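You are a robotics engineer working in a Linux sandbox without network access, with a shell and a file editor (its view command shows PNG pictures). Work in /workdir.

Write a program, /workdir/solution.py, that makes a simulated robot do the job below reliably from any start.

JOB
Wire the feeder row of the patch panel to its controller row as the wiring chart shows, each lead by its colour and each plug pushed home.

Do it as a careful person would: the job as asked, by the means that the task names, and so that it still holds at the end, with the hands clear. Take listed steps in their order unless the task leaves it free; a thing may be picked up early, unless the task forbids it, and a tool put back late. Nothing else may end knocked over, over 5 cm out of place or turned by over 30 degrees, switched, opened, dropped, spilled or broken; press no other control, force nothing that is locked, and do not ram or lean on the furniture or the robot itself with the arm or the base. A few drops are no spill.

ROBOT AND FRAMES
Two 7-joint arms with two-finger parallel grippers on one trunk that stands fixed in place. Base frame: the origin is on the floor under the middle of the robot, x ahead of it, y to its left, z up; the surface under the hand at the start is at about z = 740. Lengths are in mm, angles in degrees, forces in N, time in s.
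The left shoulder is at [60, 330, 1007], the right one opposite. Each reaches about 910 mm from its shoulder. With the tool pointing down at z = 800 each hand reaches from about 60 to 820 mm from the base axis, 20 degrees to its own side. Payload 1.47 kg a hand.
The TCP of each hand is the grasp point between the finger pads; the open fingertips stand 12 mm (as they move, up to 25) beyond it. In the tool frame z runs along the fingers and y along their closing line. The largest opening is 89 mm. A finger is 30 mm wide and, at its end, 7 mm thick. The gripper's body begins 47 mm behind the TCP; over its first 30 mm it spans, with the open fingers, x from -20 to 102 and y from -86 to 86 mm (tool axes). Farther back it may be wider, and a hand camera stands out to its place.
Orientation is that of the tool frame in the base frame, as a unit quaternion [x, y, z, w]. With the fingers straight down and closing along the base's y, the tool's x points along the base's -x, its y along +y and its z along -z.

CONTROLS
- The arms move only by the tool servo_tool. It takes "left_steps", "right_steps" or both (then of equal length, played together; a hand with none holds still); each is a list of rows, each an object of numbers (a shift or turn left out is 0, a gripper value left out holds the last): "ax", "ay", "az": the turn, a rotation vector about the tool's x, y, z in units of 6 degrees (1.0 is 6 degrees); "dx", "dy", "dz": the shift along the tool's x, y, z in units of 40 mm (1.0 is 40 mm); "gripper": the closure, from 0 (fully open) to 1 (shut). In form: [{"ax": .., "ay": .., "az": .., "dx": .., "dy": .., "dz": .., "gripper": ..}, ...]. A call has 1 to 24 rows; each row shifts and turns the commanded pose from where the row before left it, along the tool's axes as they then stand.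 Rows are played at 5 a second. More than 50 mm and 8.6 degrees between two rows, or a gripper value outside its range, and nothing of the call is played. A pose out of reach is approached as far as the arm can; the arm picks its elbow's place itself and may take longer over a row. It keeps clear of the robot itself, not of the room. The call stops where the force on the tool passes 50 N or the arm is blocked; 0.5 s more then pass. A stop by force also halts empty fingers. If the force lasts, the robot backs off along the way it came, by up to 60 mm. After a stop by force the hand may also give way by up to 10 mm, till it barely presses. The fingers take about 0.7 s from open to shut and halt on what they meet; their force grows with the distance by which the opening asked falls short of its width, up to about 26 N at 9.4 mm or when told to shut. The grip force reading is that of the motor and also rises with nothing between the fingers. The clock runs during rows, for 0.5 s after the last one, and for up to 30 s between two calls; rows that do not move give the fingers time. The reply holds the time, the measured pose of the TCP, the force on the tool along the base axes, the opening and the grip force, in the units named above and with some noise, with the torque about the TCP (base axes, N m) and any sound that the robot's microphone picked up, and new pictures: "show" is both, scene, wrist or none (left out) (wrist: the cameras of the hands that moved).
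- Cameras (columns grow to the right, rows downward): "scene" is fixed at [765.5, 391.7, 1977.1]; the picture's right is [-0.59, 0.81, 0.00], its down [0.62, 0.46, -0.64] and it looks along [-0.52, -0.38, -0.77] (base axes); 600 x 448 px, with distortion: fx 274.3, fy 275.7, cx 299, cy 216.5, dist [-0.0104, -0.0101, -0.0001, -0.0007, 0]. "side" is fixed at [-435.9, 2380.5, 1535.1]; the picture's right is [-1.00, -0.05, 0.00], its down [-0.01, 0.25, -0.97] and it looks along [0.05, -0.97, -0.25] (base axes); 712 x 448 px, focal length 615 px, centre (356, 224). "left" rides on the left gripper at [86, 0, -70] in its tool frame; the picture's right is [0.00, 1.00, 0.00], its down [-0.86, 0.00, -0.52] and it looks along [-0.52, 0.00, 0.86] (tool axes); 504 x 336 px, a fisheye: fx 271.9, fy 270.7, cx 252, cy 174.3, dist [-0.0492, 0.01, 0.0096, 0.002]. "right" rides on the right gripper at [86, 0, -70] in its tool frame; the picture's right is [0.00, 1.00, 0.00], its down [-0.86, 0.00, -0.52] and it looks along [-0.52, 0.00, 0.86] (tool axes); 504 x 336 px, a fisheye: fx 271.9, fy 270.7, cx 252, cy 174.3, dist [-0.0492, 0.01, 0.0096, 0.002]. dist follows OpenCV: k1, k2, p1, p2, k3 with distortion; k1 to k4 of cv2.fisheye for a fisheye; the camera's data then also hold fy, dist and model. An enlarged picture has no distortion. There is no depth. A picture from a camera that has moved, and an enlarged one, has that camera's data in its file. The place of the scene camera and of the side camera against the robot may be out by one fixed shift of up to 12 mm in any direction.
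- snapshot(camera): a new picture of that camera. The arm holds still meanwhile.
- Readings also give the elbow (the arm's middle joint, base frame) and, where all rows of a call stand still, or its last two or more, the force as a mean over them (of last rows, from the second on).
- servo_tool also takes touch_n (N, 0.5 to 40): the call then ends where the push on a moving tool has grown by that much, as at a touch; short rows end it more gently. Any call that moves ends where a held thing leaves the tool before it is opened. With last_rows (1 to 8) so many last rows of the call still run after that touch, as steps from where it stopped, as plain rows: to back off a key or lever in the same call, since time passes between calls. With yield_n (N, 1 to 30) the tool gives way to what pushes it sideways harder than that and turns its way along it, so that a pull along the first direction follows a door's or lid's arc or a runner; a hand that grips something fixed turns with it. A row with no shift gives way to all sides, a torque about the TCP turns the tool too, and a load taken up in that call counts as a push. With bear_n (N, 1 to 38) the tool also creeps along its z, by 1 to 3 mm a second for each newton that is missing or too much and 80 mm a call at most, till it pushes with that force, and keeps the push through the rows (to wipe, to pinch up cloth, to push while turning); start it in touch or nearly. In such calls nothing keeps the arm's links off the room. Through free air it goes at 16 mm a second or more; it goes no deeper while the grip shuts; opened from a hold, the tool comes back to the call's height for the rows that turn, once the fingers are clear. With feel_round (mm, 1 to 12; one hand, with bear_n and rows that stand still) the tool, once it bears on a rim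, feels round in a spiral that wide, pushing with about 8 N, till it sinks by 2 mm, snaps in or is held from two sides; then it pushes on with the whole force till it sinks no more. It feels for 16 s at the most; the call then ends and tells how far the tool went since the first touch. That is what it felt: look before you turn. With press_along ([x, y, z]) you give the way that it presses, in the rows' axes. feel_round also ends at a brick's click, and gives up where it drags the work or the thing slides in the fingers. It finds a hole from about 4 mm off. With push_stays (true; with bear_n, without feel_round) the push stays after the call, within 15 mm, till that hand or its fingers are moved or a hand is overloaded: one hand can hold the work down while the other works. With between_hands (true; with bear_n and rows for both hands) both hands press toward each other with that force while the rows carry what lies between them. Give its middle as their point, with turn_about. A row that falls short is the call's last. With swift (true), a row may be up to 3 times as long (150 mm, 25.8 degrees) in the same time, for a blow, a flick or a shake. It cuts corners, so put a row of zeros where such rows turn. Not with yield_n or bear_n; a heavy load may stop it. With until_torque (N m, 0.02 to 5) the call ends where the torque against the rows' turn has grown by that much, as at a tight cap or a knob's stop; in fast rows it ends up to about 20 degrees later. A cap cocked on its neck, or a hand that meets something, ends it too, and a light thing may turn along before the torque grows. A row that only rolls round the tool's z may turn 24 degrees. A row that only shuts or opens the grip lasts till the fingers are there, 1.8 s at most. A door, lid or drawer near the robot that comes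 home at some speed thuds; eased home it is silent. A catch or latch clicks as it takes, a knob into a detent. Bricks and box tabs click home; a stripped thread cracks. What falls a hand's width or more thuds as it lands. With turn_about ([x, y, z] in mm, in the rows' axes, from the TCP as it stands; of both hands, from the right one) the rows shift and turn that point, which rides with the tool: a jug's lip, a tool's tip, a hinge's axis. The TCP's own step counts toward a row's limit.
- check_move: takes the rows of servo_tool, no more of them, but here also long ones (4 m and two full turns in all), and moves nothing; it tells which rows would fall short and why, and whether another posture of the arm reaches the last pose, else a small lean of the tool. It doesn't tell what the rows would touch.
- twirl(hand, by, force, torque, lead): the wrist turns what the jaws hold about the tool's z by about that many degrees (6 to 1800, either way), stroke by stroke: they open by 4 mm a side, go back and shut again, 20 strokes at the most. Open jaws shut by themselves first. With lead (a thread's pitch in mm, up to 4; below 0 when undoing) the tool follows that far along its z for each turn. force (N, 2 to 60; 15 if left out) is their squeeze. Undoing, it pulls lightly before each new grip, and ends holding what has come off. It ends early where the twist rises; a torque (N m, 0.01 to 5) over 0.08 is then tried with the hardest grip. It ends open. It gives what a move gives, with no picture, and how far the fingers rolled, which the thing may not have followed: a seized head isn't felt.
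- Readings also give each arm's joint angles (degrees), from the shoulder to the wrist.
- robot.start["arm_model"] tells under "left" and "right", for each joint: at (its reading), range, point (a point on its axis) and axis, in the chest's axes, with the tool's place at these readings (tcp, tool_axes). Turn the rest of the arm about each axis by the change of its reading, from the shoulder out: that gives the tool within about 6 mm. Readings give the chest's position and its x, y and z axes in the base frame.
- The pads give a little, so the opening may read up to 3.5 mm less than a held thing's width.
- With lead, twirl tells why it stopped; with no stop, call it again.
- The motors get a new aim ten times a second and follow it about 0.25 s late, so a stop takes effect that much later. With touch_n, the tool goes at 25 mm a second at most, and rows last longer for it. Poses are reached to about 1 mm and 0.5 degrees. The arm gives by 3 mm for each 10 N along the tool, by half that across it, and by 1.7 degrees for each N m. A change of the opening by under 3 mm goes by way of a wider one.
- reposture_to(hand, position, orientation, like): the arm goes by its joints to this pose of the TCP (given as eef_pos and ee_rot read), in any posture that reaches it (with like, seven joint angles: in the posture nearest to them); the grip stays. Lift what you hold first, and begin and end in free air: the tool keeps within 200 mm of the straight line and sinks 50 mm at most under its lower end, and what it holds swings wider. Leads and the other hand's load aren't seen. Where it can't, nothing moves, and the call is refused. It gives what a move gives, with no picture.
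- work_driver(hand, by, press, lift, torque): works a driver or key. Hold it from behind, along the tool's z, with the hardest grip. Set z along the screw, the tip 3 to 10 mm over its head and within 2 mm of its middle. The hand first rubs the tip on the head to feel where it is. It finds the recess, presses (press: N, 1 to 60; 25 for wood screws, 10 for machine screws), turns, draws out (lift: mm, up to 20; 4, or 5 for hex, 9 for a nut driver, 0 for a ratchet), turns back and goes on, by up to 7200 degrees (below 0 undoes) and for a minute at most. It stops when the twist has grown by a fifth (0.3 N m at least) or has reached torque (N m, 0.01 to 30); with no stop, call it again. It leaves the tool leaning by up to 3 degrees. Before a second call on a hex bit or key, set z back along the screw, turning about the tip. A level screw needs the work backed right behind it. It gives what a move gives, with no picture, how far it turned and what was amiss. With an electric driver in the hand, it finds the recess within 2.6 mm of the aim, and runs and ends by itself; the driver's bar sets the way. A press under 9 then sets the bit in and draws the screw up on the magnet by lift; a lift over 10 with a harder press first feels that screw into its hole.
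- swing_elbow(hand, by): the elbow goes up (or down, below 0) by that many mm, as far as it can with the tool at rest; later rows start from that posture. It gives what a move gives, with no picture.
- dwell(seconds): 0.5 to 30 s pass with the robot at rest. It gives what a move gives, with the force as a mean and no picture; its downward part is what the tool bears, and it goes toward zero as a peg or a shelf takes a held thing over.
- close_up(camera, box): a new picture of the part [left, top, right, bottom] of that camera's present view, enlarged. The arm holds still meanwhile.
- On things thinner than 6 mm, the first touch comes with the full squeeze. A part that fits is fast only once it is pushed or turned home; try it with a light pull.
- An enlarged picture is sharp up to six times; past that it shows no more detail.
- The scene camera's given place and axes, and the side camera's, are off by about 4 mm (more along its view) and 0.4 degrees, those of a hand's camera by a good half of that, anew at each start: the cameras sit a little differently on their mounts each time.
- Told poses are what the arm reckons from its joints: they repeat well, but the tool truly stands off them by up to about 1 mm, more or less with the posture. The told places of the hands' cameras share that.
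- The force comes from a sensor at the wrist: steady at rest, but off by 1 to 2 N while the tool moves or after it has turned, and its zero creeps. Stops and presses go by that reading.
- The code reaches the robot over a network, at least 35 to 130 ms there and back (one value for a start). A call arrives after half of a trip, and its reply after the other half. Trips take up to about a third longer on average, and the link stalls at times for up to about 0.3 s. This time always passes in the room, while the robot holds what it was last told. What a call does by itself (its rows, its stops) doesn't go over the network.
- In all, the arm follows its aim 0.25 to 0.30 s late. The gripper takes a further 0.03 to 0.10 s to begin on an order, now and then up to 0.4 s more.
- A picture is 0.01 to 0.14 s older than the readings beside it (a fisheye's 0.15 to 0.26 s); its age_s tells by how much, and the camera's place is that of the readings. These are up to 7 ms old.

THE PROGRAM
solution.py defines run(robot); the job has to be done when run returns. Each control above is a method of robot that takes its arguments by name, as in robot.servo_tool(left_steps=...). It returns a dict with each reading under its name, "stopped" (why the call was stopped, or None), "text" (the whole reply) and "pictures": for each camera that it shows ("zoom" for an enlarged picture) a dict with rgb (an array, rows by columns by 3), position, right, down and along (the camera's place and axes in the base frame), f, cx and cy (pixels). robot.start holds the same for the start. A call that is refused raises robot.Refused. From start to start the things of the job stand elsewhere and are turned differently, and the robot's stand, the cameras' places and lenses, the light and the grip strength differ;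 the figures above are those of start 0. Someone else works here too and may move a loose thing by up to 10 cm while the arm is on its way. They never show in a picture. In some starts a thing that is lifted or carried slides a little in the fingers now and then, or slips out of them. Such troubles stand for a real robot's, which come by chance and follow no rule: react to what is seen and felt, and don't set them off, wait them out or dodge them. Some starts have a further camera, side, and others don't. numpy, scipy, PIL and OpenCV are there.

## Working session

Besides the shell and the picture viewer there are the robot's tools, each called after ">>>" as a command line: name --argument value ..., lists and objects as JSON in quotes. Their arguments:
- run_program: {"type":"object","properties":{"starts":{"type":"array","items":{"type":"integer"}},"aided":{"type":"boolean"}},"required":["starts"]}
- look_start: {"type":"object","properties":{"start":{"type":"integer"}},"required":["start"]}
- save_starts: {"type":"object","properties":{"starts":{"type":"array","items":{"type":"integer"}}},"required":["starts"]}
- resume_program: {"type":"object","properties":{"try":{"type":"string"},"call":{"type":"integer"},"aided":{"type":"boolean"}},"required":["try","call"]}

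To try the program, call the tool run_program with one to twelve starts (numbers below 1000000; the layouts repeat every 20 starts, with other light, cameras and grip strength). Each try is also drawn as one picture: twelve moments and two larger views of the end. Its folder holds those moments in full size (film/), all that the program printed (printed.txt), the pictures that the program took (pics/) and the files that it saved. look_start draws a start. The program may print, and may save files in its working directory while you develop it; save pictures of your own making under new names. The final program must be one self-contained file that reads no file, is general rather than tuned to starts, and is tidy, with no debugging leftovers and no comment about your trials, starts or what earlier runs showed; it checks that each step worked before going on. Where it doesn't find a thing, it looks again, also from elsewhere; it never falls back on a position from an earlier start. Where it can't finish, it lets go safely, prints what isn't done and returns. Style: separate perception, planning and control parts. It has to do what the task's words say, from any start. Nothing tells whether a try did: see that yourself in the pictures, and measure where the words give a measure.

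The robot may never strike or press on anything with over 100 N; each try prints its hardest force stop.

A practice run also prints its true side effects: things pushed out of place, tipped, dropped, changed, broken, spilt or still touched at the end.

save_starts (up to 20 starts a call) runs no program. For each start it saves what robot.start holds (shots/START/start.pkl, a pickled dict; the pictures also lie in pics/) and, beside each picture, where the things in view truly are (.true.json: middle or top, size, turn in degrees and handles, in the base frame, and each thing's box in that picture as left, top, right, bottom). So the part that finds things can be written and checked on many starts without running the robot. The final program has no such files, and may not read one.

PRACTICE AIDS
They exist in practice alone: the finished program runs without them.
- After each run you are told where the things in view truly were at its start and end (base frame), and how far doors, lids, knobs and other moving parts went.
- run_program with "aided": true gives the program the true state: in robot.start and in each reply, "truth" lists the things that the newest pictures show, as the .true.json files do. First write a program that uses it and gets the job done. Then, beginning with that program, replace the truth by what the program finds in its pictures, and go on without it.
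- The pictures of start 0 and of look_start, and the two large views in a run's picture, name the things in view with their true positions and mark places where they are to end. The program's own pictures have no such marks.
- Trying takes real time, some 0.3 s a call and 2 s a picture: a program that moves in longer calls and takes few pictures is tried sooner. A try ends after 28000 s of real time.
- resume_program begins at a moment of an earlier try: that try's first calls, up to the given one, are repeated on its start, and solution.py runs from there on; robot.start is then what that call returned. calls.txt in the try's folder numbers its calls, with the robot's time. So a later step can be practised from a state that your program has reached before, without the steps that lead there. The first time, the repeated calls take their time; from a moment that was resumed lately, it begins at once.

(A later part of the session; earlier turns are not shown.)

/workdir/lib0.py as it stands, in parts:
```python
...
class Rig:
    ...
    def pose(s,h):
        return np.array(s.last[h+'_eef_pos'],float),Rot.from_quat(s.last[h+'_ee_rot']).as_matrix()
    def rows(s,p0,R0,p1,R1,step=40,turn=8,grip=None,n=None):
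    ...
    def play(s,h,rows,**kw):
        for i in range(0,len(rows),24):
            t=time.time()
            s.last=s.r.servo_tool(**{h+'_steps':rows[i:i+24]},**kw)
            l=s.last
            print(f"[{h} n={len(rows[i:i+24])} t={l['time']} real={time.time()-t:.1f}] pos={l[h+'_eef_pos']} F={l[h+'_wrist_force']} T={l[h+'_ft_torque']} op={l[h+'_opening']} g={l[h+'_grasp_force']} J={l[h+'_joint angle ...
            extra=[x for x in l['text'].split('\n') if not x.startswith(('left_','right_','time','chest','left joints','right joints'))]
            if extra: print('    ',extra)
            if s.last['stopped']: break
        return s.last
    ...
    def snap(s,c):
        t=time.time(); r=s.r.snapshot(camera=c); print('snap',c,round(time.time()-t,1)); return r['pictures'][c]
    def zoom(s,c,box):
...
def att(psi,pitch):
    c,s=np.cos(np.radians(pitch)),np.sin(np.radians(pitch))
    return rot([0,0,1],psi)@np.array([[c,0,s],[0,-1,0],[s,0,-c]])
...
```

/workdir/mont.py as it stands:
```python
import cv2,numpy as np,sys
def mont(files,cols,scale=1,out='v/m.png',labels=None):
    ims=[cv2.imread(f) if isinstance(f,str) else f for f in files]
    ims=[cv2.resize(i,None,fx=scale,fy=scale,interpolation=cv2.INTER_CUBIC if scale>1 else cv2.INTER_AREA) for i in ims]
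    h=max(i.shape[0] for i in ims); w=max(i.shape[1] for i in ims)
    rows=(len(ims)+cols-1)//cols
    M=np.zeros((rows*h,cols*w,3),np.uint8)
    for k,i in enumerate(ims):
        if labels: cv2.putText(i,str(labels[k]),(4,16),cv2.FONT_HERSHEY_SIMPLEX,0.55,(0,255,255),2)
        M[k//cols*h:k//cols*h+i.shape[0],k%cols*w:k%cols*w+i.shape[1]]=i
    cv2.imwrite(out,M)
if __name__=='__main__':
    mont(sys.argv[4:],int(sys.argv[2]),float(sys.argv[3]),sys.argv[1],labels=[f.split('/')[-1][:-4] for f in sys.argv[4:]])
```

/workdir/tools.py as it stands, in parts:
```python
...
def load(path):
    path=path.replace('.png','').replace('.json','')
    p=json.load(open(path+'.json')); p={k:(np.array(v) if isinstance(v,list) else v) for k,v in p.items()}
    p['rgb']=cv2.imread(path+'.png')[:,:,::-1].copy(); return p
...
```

```bash
mkdir -p /workdir/src && cd /workdir/src && cat > a_head.py <<'E'
"""Wires the feeder row of a patch panel to its controller row as the chart shows.

Lengths are in mm and angles in degrees, in the base frame unless a name says otherwise.
"""
from collections import namedtuple

import cv2
import numpy as np
from scipy import ndimage
from scipy.optimize import least_squares, linear_sum_assignment
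from scipy.spatial.transform import Rotation

HANDS = ("left", "right")
OTHER = {"left": "right", "right": "left"}
SIDE = {"left": 1.0, "right": -1.0}
UP = np.array([0.0, 0.0, 1.0])

# The panel.
TABLE_HEIGHT = 740.0
PANEL_HEIGHT = 40.0
PANEL_HALF = np.array([66.0, 166.0])
FEEDER, CONTROLLER = 0, 1
COLUMNS = 7
SOCKET_PITCH = 45.0
ROW_GAP = 66.0
SOCKET_RADIUS = 9.0

# The hands.
FULL_OPENING = 88.8
FINGER_END = 25.0
FINGER_HALF_WIDTH = 15.0
CAMERA_IN_TOOL = np.array([86.0, 0.0, -70.0])


class Trouble(Exception):
    """A step did not work out."""


def unit(v):
    v = np.asarray(v, float)
    return v / np.linalg.norm(v, axis=-1, keepdims=True)


def heading(degrees):
    """The level unit vector with this azimuth."""
    return np.array([np.cos(np.radians(degrees)), np.sin(np.radians(degrees)), 0.0])


def azimuth(v):
    return float(np.degrees(np.arctan2(v[1], v[0])))


def unwrap(angle, near):
    return near + (angle - near + 180.0) % 360.0 - 180.0


def attitude(yaw, pitch, roll=0.0):
    """Tool axes. Yaw is the azimuth of the hand's camera, and at pitch 0 the fingers point down.

    With a positive pitch they point towards the camera's side; roll tips them to the left of it.
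    """
    turn = Rotation.from_euler("ZYX", [yaw, -pitch, roll], degrees=True).as_matrix()
    return turn * [1.0, -1.0, -1.0]


class Pose(namedtuple("Pose", "position yaw pitch roll", defaults=(0.0, 0.0))):
    """A pose of the TCP; see attitude for its angles."""

    @classmethod
    def placing(cls, tool_point, point, yaw, pitch=0.0, roll=0.0):
        """The pose that puts a point of the tool at a given place."""
        return cls(np.asarray(point, float) - attitude(yaw, pitch, roll) @ tool_point, yaw, pitch, roll)

    @property
    def axes(self):
        return attitude(self.yaw, self.pitch, self.roll)

    def shifted(self, by):
        return self._replace(position=self.position + by)

    def to_base(self, tool_point):
        return self.position + np.asarray(tool_point) @ self.axes.T

    def to_tool(self, point):
        return (np.asarray(point) - self.position) @ self.axes

    def towards(self, other, share):
        return Pose(*(a + (b - a) * share for a, b in zip(self, other)))
E
cat > b_view.py <<'E'


# --------------------------------------------------------------------------------------
# Perception: cameras
# --------------------------------------------------------------------------------------

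class Lens:
    """What has been learnt about one camera: how it sits on its mount, and its colour cast."""

    def __init__(self):
        self.mount = np.zeros(6)
        self.gain = np.ones(3)


class View:
    """A picture with the camera that took it."""

    def __init__(self, picture, lens=None):
        lens = lens or Lens()
        self.picture = picture
        self.rgb = np.asarray(picture["rgb"], np.float32) * lens.gain.astype(np.float32)
        self.size = np.array(self.rgb.shape[1::-1])
        self.focal = np.array([picture["f"], picture.get("fy", picture["f"])], float)
        self.centre = np.array([picture["cx"], picture["cy"]], float)
        self.dist = picture["dist"] if picture.get("model") == "fisheye" else None
        self.remount(lens.mount)

    def remount(self, mount):
        axes = np.column_stack([self.picture[k] for k in ("right", "down", "along")]).astype(float)
        self.position = np.asarray(self.picture["position"], float) + axes @ mount[:3]
        self.axes = axes @ Rotation.from_rotvec(mount[3:], degrees=True).as_matrix()

    def _fisheye(self, angle):
        return angle * np.polyval([*self.dist[3::-1], 1.0], angle ** 2)

    def project(self, points):
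        local = (np.asarray(points, float) - self.position) @ self.axes
        flat, depth = local[..., :2], local[..., 2:]
        if self.dist is None:
            return self.centre + self.focal * flat / np.maximum(depth, 1e-3)
        radius = np.linalg.norm(flat, axis=-1, keepdims=True) + 1e-9
        return self.centre + self.focal * flat / radius * self._fisheye(np.arctan2(radius, depth))

    def ray(self, pixels):
        flat = (np.asarray(pixels, float) - self.centre) / self.focal
        radius = np.linalg.norm(flat, axis=-1, keepdims=True) + 1e-9
        angle = np.arctan(radius)
        if self.dist is not None:
            angle = radius.copy()
            for _ in range(8):
                angle = angle * radius / self._fisheye(angle)
        return np.concatenate([flat / radius * np.sin(angle), np.cos(angle)], -1) @ self.axes.T

    def on_level(self, pixels, height):
        ray = self.ray(pixels)
        return self.position + ray * (height - self.position[2]) / ray[..., 2:]

    def inside(self, pixels, margin=1.0):
        return np.all((pixels >= margin) & (pixels <= self.size - 1 - margin), axis=-1)

    def sample(self, pixels, image=None):
        """The image (the picture, if none is given) at an array of pixels with two leading axes."""
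        pixels = np.asarray(pixels, np.float32)
        return cv2.remap(self.rgb if image is None else image, pixels[..., 0], pixels[..., 1],
                         cv2.INTER_LINEAR, borderMode=cv2.BORDER_REPLICATE)

    def box_round(self, points, margin):
        """The square of the picture that shows these points, with a margin in pixels."""
        pixels = self.project(points).reshape(-1, 2)
        low, high = pixels.min(0), pixels.max(0)
        half = np.clip((high - low).max() / 2 + margin, 42, self.size[1] / 2)
        middle = np.clip((low + high) / 2, half, self.size - half)
        return [int(round(v)) for v in (*(middle - half), *(middle + half))]


class Map:
    """A picture redrawn on a plane, a pixel to a step; rows run along the first axis."""

    def __init__(self, view, middle, half, step=1.0, axes=((1, 0, 0), (0, 1, 0))):
        self.axes = np.array(axes, float) * step
        count = (2 * np.asarray(half) / step).astype(int) + 1
        self.origin = np.asarray(middle, float) - (count - 1) / 2 @ self.axes
        self.points = self.place(np.moveaxis(np.indices(count), 0, -1))
        pixels = view.project(self.points)
        self.seen = view.inside(pixels)
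        self.rgb = view.sample(pixels)

    def place(self, cells):
        return self.origin + np.asarray(cells, float) @ self.axes


def peaks(score, spacing, least, most):
    """Cells of the strongest local maxima, the best first."""
    cells = np.argwhere((score >= ndimage.maximum_filter(score, spacing)) & (score > least))
    return cells[np.argsort(-score[tuple(cells.T)])[:most]]


def ring_mean(image, inner, outer):
    radius = np.hypot(*(np.indices((2 * int(outer) + 1,) * 2) - int(outer)))
    kernel = ((radius >= inner) & (radius <= outer)).astype(np.float32)
    return cv2.filter2D(image, -1, kernel / kernel.sum())


def crest(values):
    """Where each row of values peaks, between its samples, and how high."""
    rows = np.arange(len(values))
    best = np.argmax(values[:, 1:-1], axis=1) + 1
    before, top, after = (values[rows, best + k] for k in (-1, 0, 1))
    bend = np.minimum(before - 2 * top + after, -1e-9)
    return best + np.clip(0.5 * (before - after) / bend, -1, 1), top
E
cat > c_panel.py <<'E'


# --------------------------------------------------------------------------------------
# Perception: the panel
# --------------------------------------------------------------------------------------

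class Panel:
    """The panel's top. Its first axis points away from the robot, its second to the left."""

    def __init__(self, middle, yaw):
        self.middle, self.yaw = np.asarray(middle, float), yaw
        self.axes = np.array([heading(yaw), heading(yaw + 90), UP])
        self.top = self.middle[2]
        self.table = self.top - PANEL_HEIGHT
        rows, columns = np.indices((2, COLUMNS))
        self.sockets = self.place(np.stack(
            [(rows - 0.5) * ROW_GAP, ((COLUMNS - 1) / 2 - columns) * SOCKET_PITCH, 0 * rows], -1))

    def place(self, local):
        return self.middle + np.asarray(local, float) @ self.axes

    def local(self, points):
        return (np.asarray(points, float) - self.middle) @ self.axes.T

    def distance(self, points):
        """Level distance from the panel's walls, below 0 within them."""
        beyond = np.abs(self.local(points)[..., :2]) - PANEL_HALF
        return np.linalg.norm(np.maximum(beyond, 0), axis=-1) + np.minimum(beyond.max(-1), 0)


def find_panel(view):
    """The panel whose grid of sockets best explains the dark discs in the picture, or None."""
    height = TABLE_HEIGHT + PANEL_HEIGHT
    level = Map(view, (450, 0, height), (300, 450))
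    grey = level.rgb.mean(-1)
    score = (1 - ring_mean(grey, 0, 7) / (ring_mean(grey, 11, 14) + 10)) * level.seen
    discs = level.place(peaks(score, 15, 0.3, 80))
    best, most = None, 10.0
    for first in discs:
        for second in discs:
            span = second - first
            gaps = round(np.linalg.norm(span) / SOCKET_PITCH)
            if not 3 <= gaps < COLUMNS or abs(np.linalg.norm(span) / gaps - SOCKET_PITCH) > 3 \
                    or span[1] <= abs(span[0]):
                continue
            offsets = Panel(np.zeros(3), azimuth(span) - 90).sockets * np.linalg.norm(span) / gaps / SOCKET_PITCH
            for anchor in offsets[:, gaps:].reshape(-1, 3):
                miss = np.linalg.norm((first - anchor + offsets)[..., None, :] - discs, axis=-1).min(-1)
                count = np.maximum(1 - (miss / 6) ** 2, 0).sum()
                if count > most:
                    best, most = Panel(first - anchor, azimuth(span) - 90), count
    return best


def fit_socket(view, guess, search=6.0):
    """Middle and radius of a socket's dark disc on the level of the guess, or None."""
    level = Map(view, guess, (search + 14, search + 14), 0.5)
    grey = level.rgb.mean(-1)
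    score = 1 - ring_mean(grey, 8, 16) / (ring_mean(grey, 20, 24) + 10)
    score[np.linalg.norm(level.points - guess, axis=-1) > search] = 0
    if score.max() < 0.25:
        return None
    middle = level.place(np.unravel_index(score.argmax(), score.shape))
    spokes = np.array([heading(a) for a in np.arange(0, 360, 5)])
    radii = np.arange(-3, 3.01, 0.1) + SOCKET_RADIUS
    design = np.column_stack([spokes[:, :2], np.ones(len(spokes))])
    for _ in range(2):
        pixels = view.project(middle + spokes[:, None] * radii[:, None])
        rise = ndimage.gaussian_filter1d(view.sample(pixels).mean(-1), 3, order=1, mode="nearest")
        where, strength = crest(rise)
        found = radii[0] + 0.1 * where
        usable = view.inside(pixels).all(1) & (strength > 0.25 * np.percentile(strength, 75))
        if usable.mean() < 0.6:
            return None
        fit = least_squares(lambda x: (design @ x - found)[usable], [0, 0, SOCKET_RADIUS],
                            loss="cauchy", f_scale=0.15)
        middle = middle + [*fit.x[:2], 0]
    if np.sum(np.abs(fit.fun) < 0.5) < 0.55 * len(spokes) or abs(fit.x[2] - SOCKET_RADIUS) > 1.0:
        return None
    return middle, fit.x[2]


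def sight_sockets(view, panel):
    """The pixel of each free socket that the picture shows, by row and column."""
    sights = {}
    for index in np.ndindex(2, COLUMNS):
        if view.inside(view.project(panel.sockets[index]), 10):
            disc = fit_socket(view, panel.sockets[index], 9.0)
            if disc is not None:
                sights[index] = view.project(disc[0])
    return sights


def calibrate(views, panel):
    """Fits the panel's place and both cameras' mounts to the sockets in views of (hand, View)."""
    sighted = [(hand, view, sight_sockets(view, panel)) for hand, view in views]
    sighted = [item for item in sighted if len(item[2]) >= 5]
    if any(sum(item[0] == hand for item in sighted) < 2 for hand in HANDS):
        return None
    spread = np.tile([2.5, 2.5, 2.5, 0.25, 0.25, 0.25], 2)

    def unpack(x):
        return Panel(x[:3], x[3]), dict(zip(HANDS, x[4:16].reshape(2, 6))), x[16:].reshape(-1, 3)

    def residuals(x):
        trial, mounts, arm_errors = unpack(x)
        parts = [x[4:16] / spread, arm_errors.ravel() / 0.6]
        for (hand, view, sights), arm_error in zip(sighted, arm_errors):
            view.remount(mounts[hand])
            places = np.array([trial.sockets[index] for index in sights]) + arm_error
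            parts.append((view.project(places) - list(sights.values())).ravel() / 0.3)
        return np.concatenate(parts)

    start = np.concatenate([panel.middle, [panel.yaw], np.zeros(12 + 3 * len(sighted))])
    fit = least_squares(residuals, start, loss="soft_l1", f_scale=2.0, x_scale="jac")
    return unpack(fit.x)[:2] if np.median(np.abs(fit.fun)) < 2 else None
E
cat > g_control.py <<'E'


# --------------------------------------------------------------------------------------
# Control
# --------------------------------------------------------------------------------------

class Rig:
    """The robot's arms and hand cameras."""

    def __init__(self, robot):
        self.robot = robot
        self.state = robot.start
        self.sounds = []
        self.lenses = {hand: Lens() for hand in HANDS}
        chest = np.array(robot.start["chest position"], float)
        self.shoulders = {hand: chest + robot.start["arm_model"][hand]["point"][0] for hand in HANDS}
        self.yaws = {hand: 0.0 for hand in HANDS}

    # Readings

    def _note(self, reply):
        self.state = reply
        self.sounds += [line for line in reply["text"].splitlines() if line.startswith("heard")]
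        return reply

    def heard(self, word, since):
        return any(word in line for line in self.sounds[since:])

    def pose(self, hand):
        axes = Rotation.from_quat(self.state[hand + "_ee_rot"]).as_matrix()
        yaw, pitch, roll = Rotation.from_matrix(axes * [1.0, -1.0, -1.0]).as_euler("ZYX", degrees=True)
        return Pose(np.array(self.state[hand + "_eef_pos"], float), unwrap(yaw, self.yaws[hand]), -pitch, roll)

    def force(self, hand):
        return np.array(self.state[hand + "_wrist_force"], float)

    def opening(self, hand):
        return self.state[hand + "_opening"]

    def look(self, hand):
        return View(self._note(self.robot.snapshot(camera=hand))["pictures"][hand], self.lenses[hand])

    def look_closely(self, hand, box):
        return View(self.robot.close_up(camera=hand, box=box)["pictures"]["zoom"], self.lenses[hand])

    # Motion

    def play(self, rows, **options):
        steps = {hand + "_steps": hand_rows for hand, hand_rows in rows.items()}
        return self._note(self.robot.servo_tool(**steps, **options))

    def wait(self, seconds):
        self._note(self.robot.dwell(seconds=seconds))

    def grip(self, hand, opening):
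        self.play({hand: [{"gripper": 1 - opening / FULL_OPENING}]})

    @staticmethod
    def _row(start, end):
        shift = start.to_tool(end.position) / 40
        turn = Rotation.from_matrix(start.axes.T @ end.axes).as_rotvec(degrees=True) / 6
        return dict(zip(("dx", "dy", "dz", "ax", "ay", "az"), map(float, (*shift, *turn))))

    def move(self, paths, step=35.0, openings=None, settle=False, **options):
        """Takes each hand through its poses, the hands in step. Returns why it stopped, or None."""
        paths = {hand: [path] if isinstance(path, Pose) else list(path) for hand, path in paths.items()}
        tracks = {hand: [self.pose(hand)] for hand in paths}
        for goals in zip(*paths.values()):
            legs = [(tracks[hand], tracks[hand][-1], goal) for hand, goal in zip(paths, goals)]
            count = int(np.ceil(max(max(np.linalg.norm(b.position - a.position) / step,
                                        np.linalg.norm(np.subtract(b[1:], a[1:])) / 6.5, 1e-3)
                                    for _, a, b in legs)))
            for track, a, b in legs:
                track += [a.towards(b, (k + 1) / count) for k in range(count)]
        for track in tracks.values():
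            track += track[-1:] * (2 if settle else 0)
        for first in range(0, len(next(iter(tracks.values()))) - 1, 24):
            parts = {hand: track[first:first + 25] for hand, track in tracks.items()}
            rows = {hand: [self._row(a, b) for a, b in zip(part, part[1:])] for hand, part in parts.items()}
            for hand, opening in (openings or {}).items():
                rows[hand][0]["gripper"] = 1 - opening / FULL_OPENING
            stopped = self.play(rows, **options)["stopped"]
            for hand, part in parts.items():
                self.yaws[hand] = part[len(part) // 2 if stopped else -1].yaw
                self.yaws[hand] = self.pose(hand).yaw
            if stopped:
                return stopped
        return None

    def go(self, paths, **options):
        """Like move, but the hands have to arrive."""
        stopped = self.move(paths, **options)
        if stopped:
            raise Trouble(f"a move was stopped: {stopped}")
        for hand, path in paths.items():
            goal, pose = path if isinstance(path, Pose) else path[-1], self.pose(hand)
            if np.linalg.norm(pose.position - goal.position) > 12 or np.abs(np.subtract(pose[1:], goal[1:])).max() > 6:
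                raise Trouble(f"the {hand} arm fell short")

    def straighten(self, hand, pose):
        """Goes to a pose in free air by the joints, into a posture with the elbow up."""
        towards = azimuth(pose.position - self.shoulders[hand])
        like = [-SIDE[hand] * towards, 0, 0, 110, 0, 80, SIDE[hand] * (pose.yaw - towards)]
        try:
            self._note(self.robot.reposture_to(
                hand=hand, position=[float(v) for v in pose.position], like=[float(v) for v in like],
                orientation=[float(v) for v in Rotation.from_matrix(pose.axes).as_quat()]))
        except self.robot.Refused as refusal:
            raise Trouble(f"the {hand} arm cannot change its posture: {refusal}") from refusal
        self.yaws[hand] = pose.yaw
E
cat > z_dev.py <<'E'


# ---- development only ----
import pickle, time as _time
np.set_printoptions(suppress=True, precision=2, linewidth=200)
class Spy:
    """Wraps the robot: logs each call and records truth beside each picture."""
    def __init__(s, robot):
        s._r = robot; s.start = robot.start; s.Refused = robot.Refused; s.n = 0; s.log = []
    def __getattr__(s, name):
        f = getattr(s._r, name)
        def call(**kw):
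            s.n += 1
            try: l = f(**kw)
            except s.Refused as e:
                print(f'  #{s.n} {name} REFUSED {e}'); raise
            if name in ('snapshot', 'close_up'):
                print(f"  #{s.n} {name} {kw.get('camera')} {kw.get('box', '')}")
            elif name != 'check_move':
                hs = [h for h in HANDS if h + '_steps' in kw or kw.get('hand') == h]
                opt = {k: v for k, v in kw.items() if k in ('touch_n', 'bear_n', 'feel_round', 'seconds')}
                for h in hs or [None]:
                    if h: print(f"  #{s.n} t={l['time']} {name[:5]} {h[0].upper()} n={len(kw.get(h + '_steps', []))} {opt or ''} p={l[h + '_eef_pos']} F={l[h + '_wrist_force']} op={l[h + '_opening']} J={[round(v) for v in l[h + '_joint angles']]}")
                    else: print(f"  #{s.n} t={l['time']} {name} {opt}")
                extra = [x for x in l['text'].split('\n') if x.strip() and not x.startswith(('left_', 'right_', 'time', 'chest'))]
                if extra: print('      ', extra)
            s.log.append((s.n, name, {k: v for k, v in kw.items() if not k.endswith('_steps')}, {k: v for k, v in l.items() if k != 'pictures'}))
            if s.n % 20 == 0: s.dump()
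            return l
        return call
    def dump(s): pickle.dump(s.log, open('log.pkl', 'wb'))
_run = run
def run(robot):
    spy = Spy(robot)
    try: _run(spy)
    finally: spy.dump()
E
cat > x_data1.py <<'E'


def run(robot):
    rig = Rig(robot)
    park = {h: Pose(np.array([380, SIDE[h] * 340, 1050.]), 0.0) for h in HANDS}
    for h in HANDS: rig.straighten(h, park[h])
    rig.go({h: Pose.placing(CAMERA_IN_TOOL, (600, SIDE[h] * 200 + 30, 1130), 0, 10) for h in HANDS}, settle=True)
    views = [(h, rig.look(h)) for h in HANDS]
    rig.go({'right': park['right'], 'left': Pose.placing(CAMERA_IN_TOOL, (520, 80, 1130), 0, 0)}, settle=True)
    views.append(('left', rig.look('left')))
    for h, v in views:
        p = find_panel(v); print('panel', h, p and (p.middle, p.yaw))
        if p: panel = p
    views = []
    for h in HANDS:
        s = SIDE[h]
        for yaw, pitch in ((0, 25), (0, -10), (s * 80, 0), (-s * 50, 10)):
            look = attitude(yaw, pitch) @ unit([-0.3, 0, 0.95])
            rig.go({h: Pose.placing(CAMERA_IN_TOOL, panel.middle - 260 * look, yaw, pitch)}, settle=True)
            views.append((h, rig.look(h)))
        if h == 'left':
            rig.go({h: Pose.placing(CAMERA_IN_TOOL, panel.place((130, 0, 260)), 0, 55)}, settle=True)
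            v = rig.look(h)
        rig.go({h: park[h]})
    t = _time.process_time()
    r = calibrate(views, panel); print('cal', r[0].middle, r[0].yaw, r[1], _time.process_time() - t)
E
cd .. && cat > dev.py <<'E'
"""offline helpers"""
import sys,os,glob,json,pickle,importlib.util,cv2,numpy as np
from mont import mont
np.set_printoptions(suppress=True,precision=2,linewidth=200)
def build(extra=None):
    files=sorted(f for f in glob.glob('/workdir/src/[a-w]_*.py'))
    return ''.join(open(f).read() for f in files)
exec(compile(build(),'sol','exec'),globals())
def pic(path):
    path=path.replace('.png','').replace('.json','')
    p=json.load(open(path+'.json')); p['rgb']=cv2.imread(path+'.png')[:,:,::-1].copy(); return p
def pics(d,kind=''):
    return sorted([f for f in glob.glob(d+'/pics/*%s*.png'%kind)],key=lambda x:int(os.path.basename(x).split('_')[0]))
def bgr(a): return np.clip(a[...,::-1],0,255).astype(np.uint8).copy()
E
cat > mk.sh <<'E'
#!/bin/bash
# mk.sh [x-file] : development build;  mk.sh final : clean build
cd /workdir
if [ "$1" = final ]; then cat src/[a-w]_*.py > solution.py; else cat src/[a-w]_*.py $1 src/z_dev.py > solution.py; fi
python3 -m pyflakes solution.py 2>/dev/null | head; python3 -c "import ast;ast.parse(open('solution.py').read())"; wc -l solution.py
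E
chmod +x mk.sh; python3 - <<'P'
from dev import *
import time
from lib0 import att
print(np.abs(att(37,-21)-attitude(37,-21)).max(), attitude(0,0,20)[:,2])
for n in ['003_left','070_left','138_left','332_left']:
    v=View(pic('runs/009_start0/pics/'+n)); t=time.time(); p=find_panel(v); print(n,p and (p.middle,p.yaw),time.time()-t)
    if p:
        for i in np.ndindex(2,7):
            r=fit_socket(v,p.sockets[i]); print('   ',i,r and (r[0]-p.sockets[i],round(r[1],2)),end='')
        print(time.time()-t)
P
```

```text
1.1102230246251565e-16 [-0.    0.34 -0.94]
003_left (array([326.73, 111.  , 780.  ]), 0.0) 0.7269384860992432
    (0, 0) (array([-0.23, -2.88,  0.  ]), np.float64(8.01))    (0, 1) (array([-0.26, -2.24,  0.  ]), np.float64(8.05))    (0, 2) None    (0, 3) None    (0, 4) None    (0, 5) None    (0, 6) None    (1, 0) (array([-1.03, -2.61,  0.  ]), np.float64(8.13))    (1, 1) None    (1, 2) None    (1, 3) (array([-1.06, -0.1 ,  0.  ]), np.float64(8.02))    (1, 4) None    (1, 5) None    (1, 6) None1.1764640808105469
070_left (array([326.61, 107.5 , 780.  ]), 0.0) 0.5123283863067627
    (0, 0) (array([ 0.26, -2.12,  0.  ]), np.float64(8.37))    (0, 1) None    (0, 2) (array([ 0.75, -0.95,  0.  ]), np.float64(8.08))    (0, 3) (array([ 0.78, -0.08,  0.  ]), np.float64(8.01))    (0, 4) (array([0.52, 0.85, 0.  ]), np.float64(8.06))    (0, 5) None    (0, 6) None    (1, 0) (array([-0.48, -2.48,  0.  ]), np.float64(8.07))    (1, 1) None    (1, 2) (array([-0.57, -1.25,  0.  ]), np.float64(8.11))    (1, 3) (array([-0.79, -0.32,  0.  ]), np.float64(8.1))    (1, 4) (array([-0.82,  0.6 ,  0.  ]), np.float64(8.01))    (1, 5) (array([-0.56,  1.22,  0.  ]), np.float64(8.05))    (1, 6) None0.8033277988433838
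138_left (array([326.11, 108.38, 780.  ]), 0.21620946246235917) 0.762007474899292
    (0, 0) (array([ 0.14, -2.38,  0.  ]), np.float64(8.35))    (0, 1) None    (0, 2) (array([ 0.06, -0.91,  0.  ]), np.float64(8.1))    (0, 3) (array([0.28, 0.15, 0.  ]), np.float64(8.06))    (0, 4) (array([0.22, 0.68, 0.  ]), np.float64(8.03))    (0, 5) None    (0, 6) None    (1, 0) (array([-1.08, -2.35,  0.  ]), np.float64(8.06))    (1, 1) None    (1, 2) (array([-0.74, -1.14,  0.  ]), np.float64(8.15))    (1, 3) (array([-0.89, -0.23,  0.  ]), np.float64(8.12))    (1, 4) (array([-0.8 ,  0.48,  0.  ]), np.float64(8.02))    (1, 5) None    (1, 6) (array([-0.85,  2.12,  0.  ]), np.float64(8.01))1.2438881397247314
332_left (array([327.27, 110.  , 780.  ]), 0.0) 0.7057437896728516
    (0, 0) (array([-0.07, -2.32,  0.  ]), np.float64(8.27))    (0, 1) None    (0, 2) (array([ 0.  , -0.75,  0.  ]), np.float64(8.32))    (0, 3) (array([0.16, 0.22, 0.  ]), np.float64(8.06))    (0, 4) (array([-0.09,  1.31,  0.  ]), np.float64(8.26))    (0, 5) None    (0, 6) None    (1, 0) (array([-1.22, -2.1 ,  0.  ]), np.float64(8.18))    (1, 1) None    (1, 2) (array([-2.2 , -0.77,  0.  ]), np.float64(8.92))    (1, 3) (array([-1.31,  0.04,  0.  ]), np.float64(8.55))    (1, 4) (array([-0.91,  1.09,  0.  ]), np.float64(8.09))    (1, 5) None    (1, 6) (array([-0.76,  3.01,  0.  ]), np.float64(8.04))1.059278964996338
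```

```bash
cd /workdir; sed -i 's/^SOCKET_RADIUS = 9.0/SOCKET_RADIUS = 8.2/; s/^SOCKET_PITCH = 45.0/SOCKET_PITCH = 44.3/; s/^ROW_GAP = 66.0/ROW_GAP = 65.0/' src/a_head.py; sed -i "s/print('cal', r\[0\].middle, r\[0\].yaw, r\[1\], /print('cal', r and (r[0].middle, r[0].yaw, r[1]), /" src/x_data1.py; ./mk.sh src/x_data1.py
```

```text
486 solution.py
```

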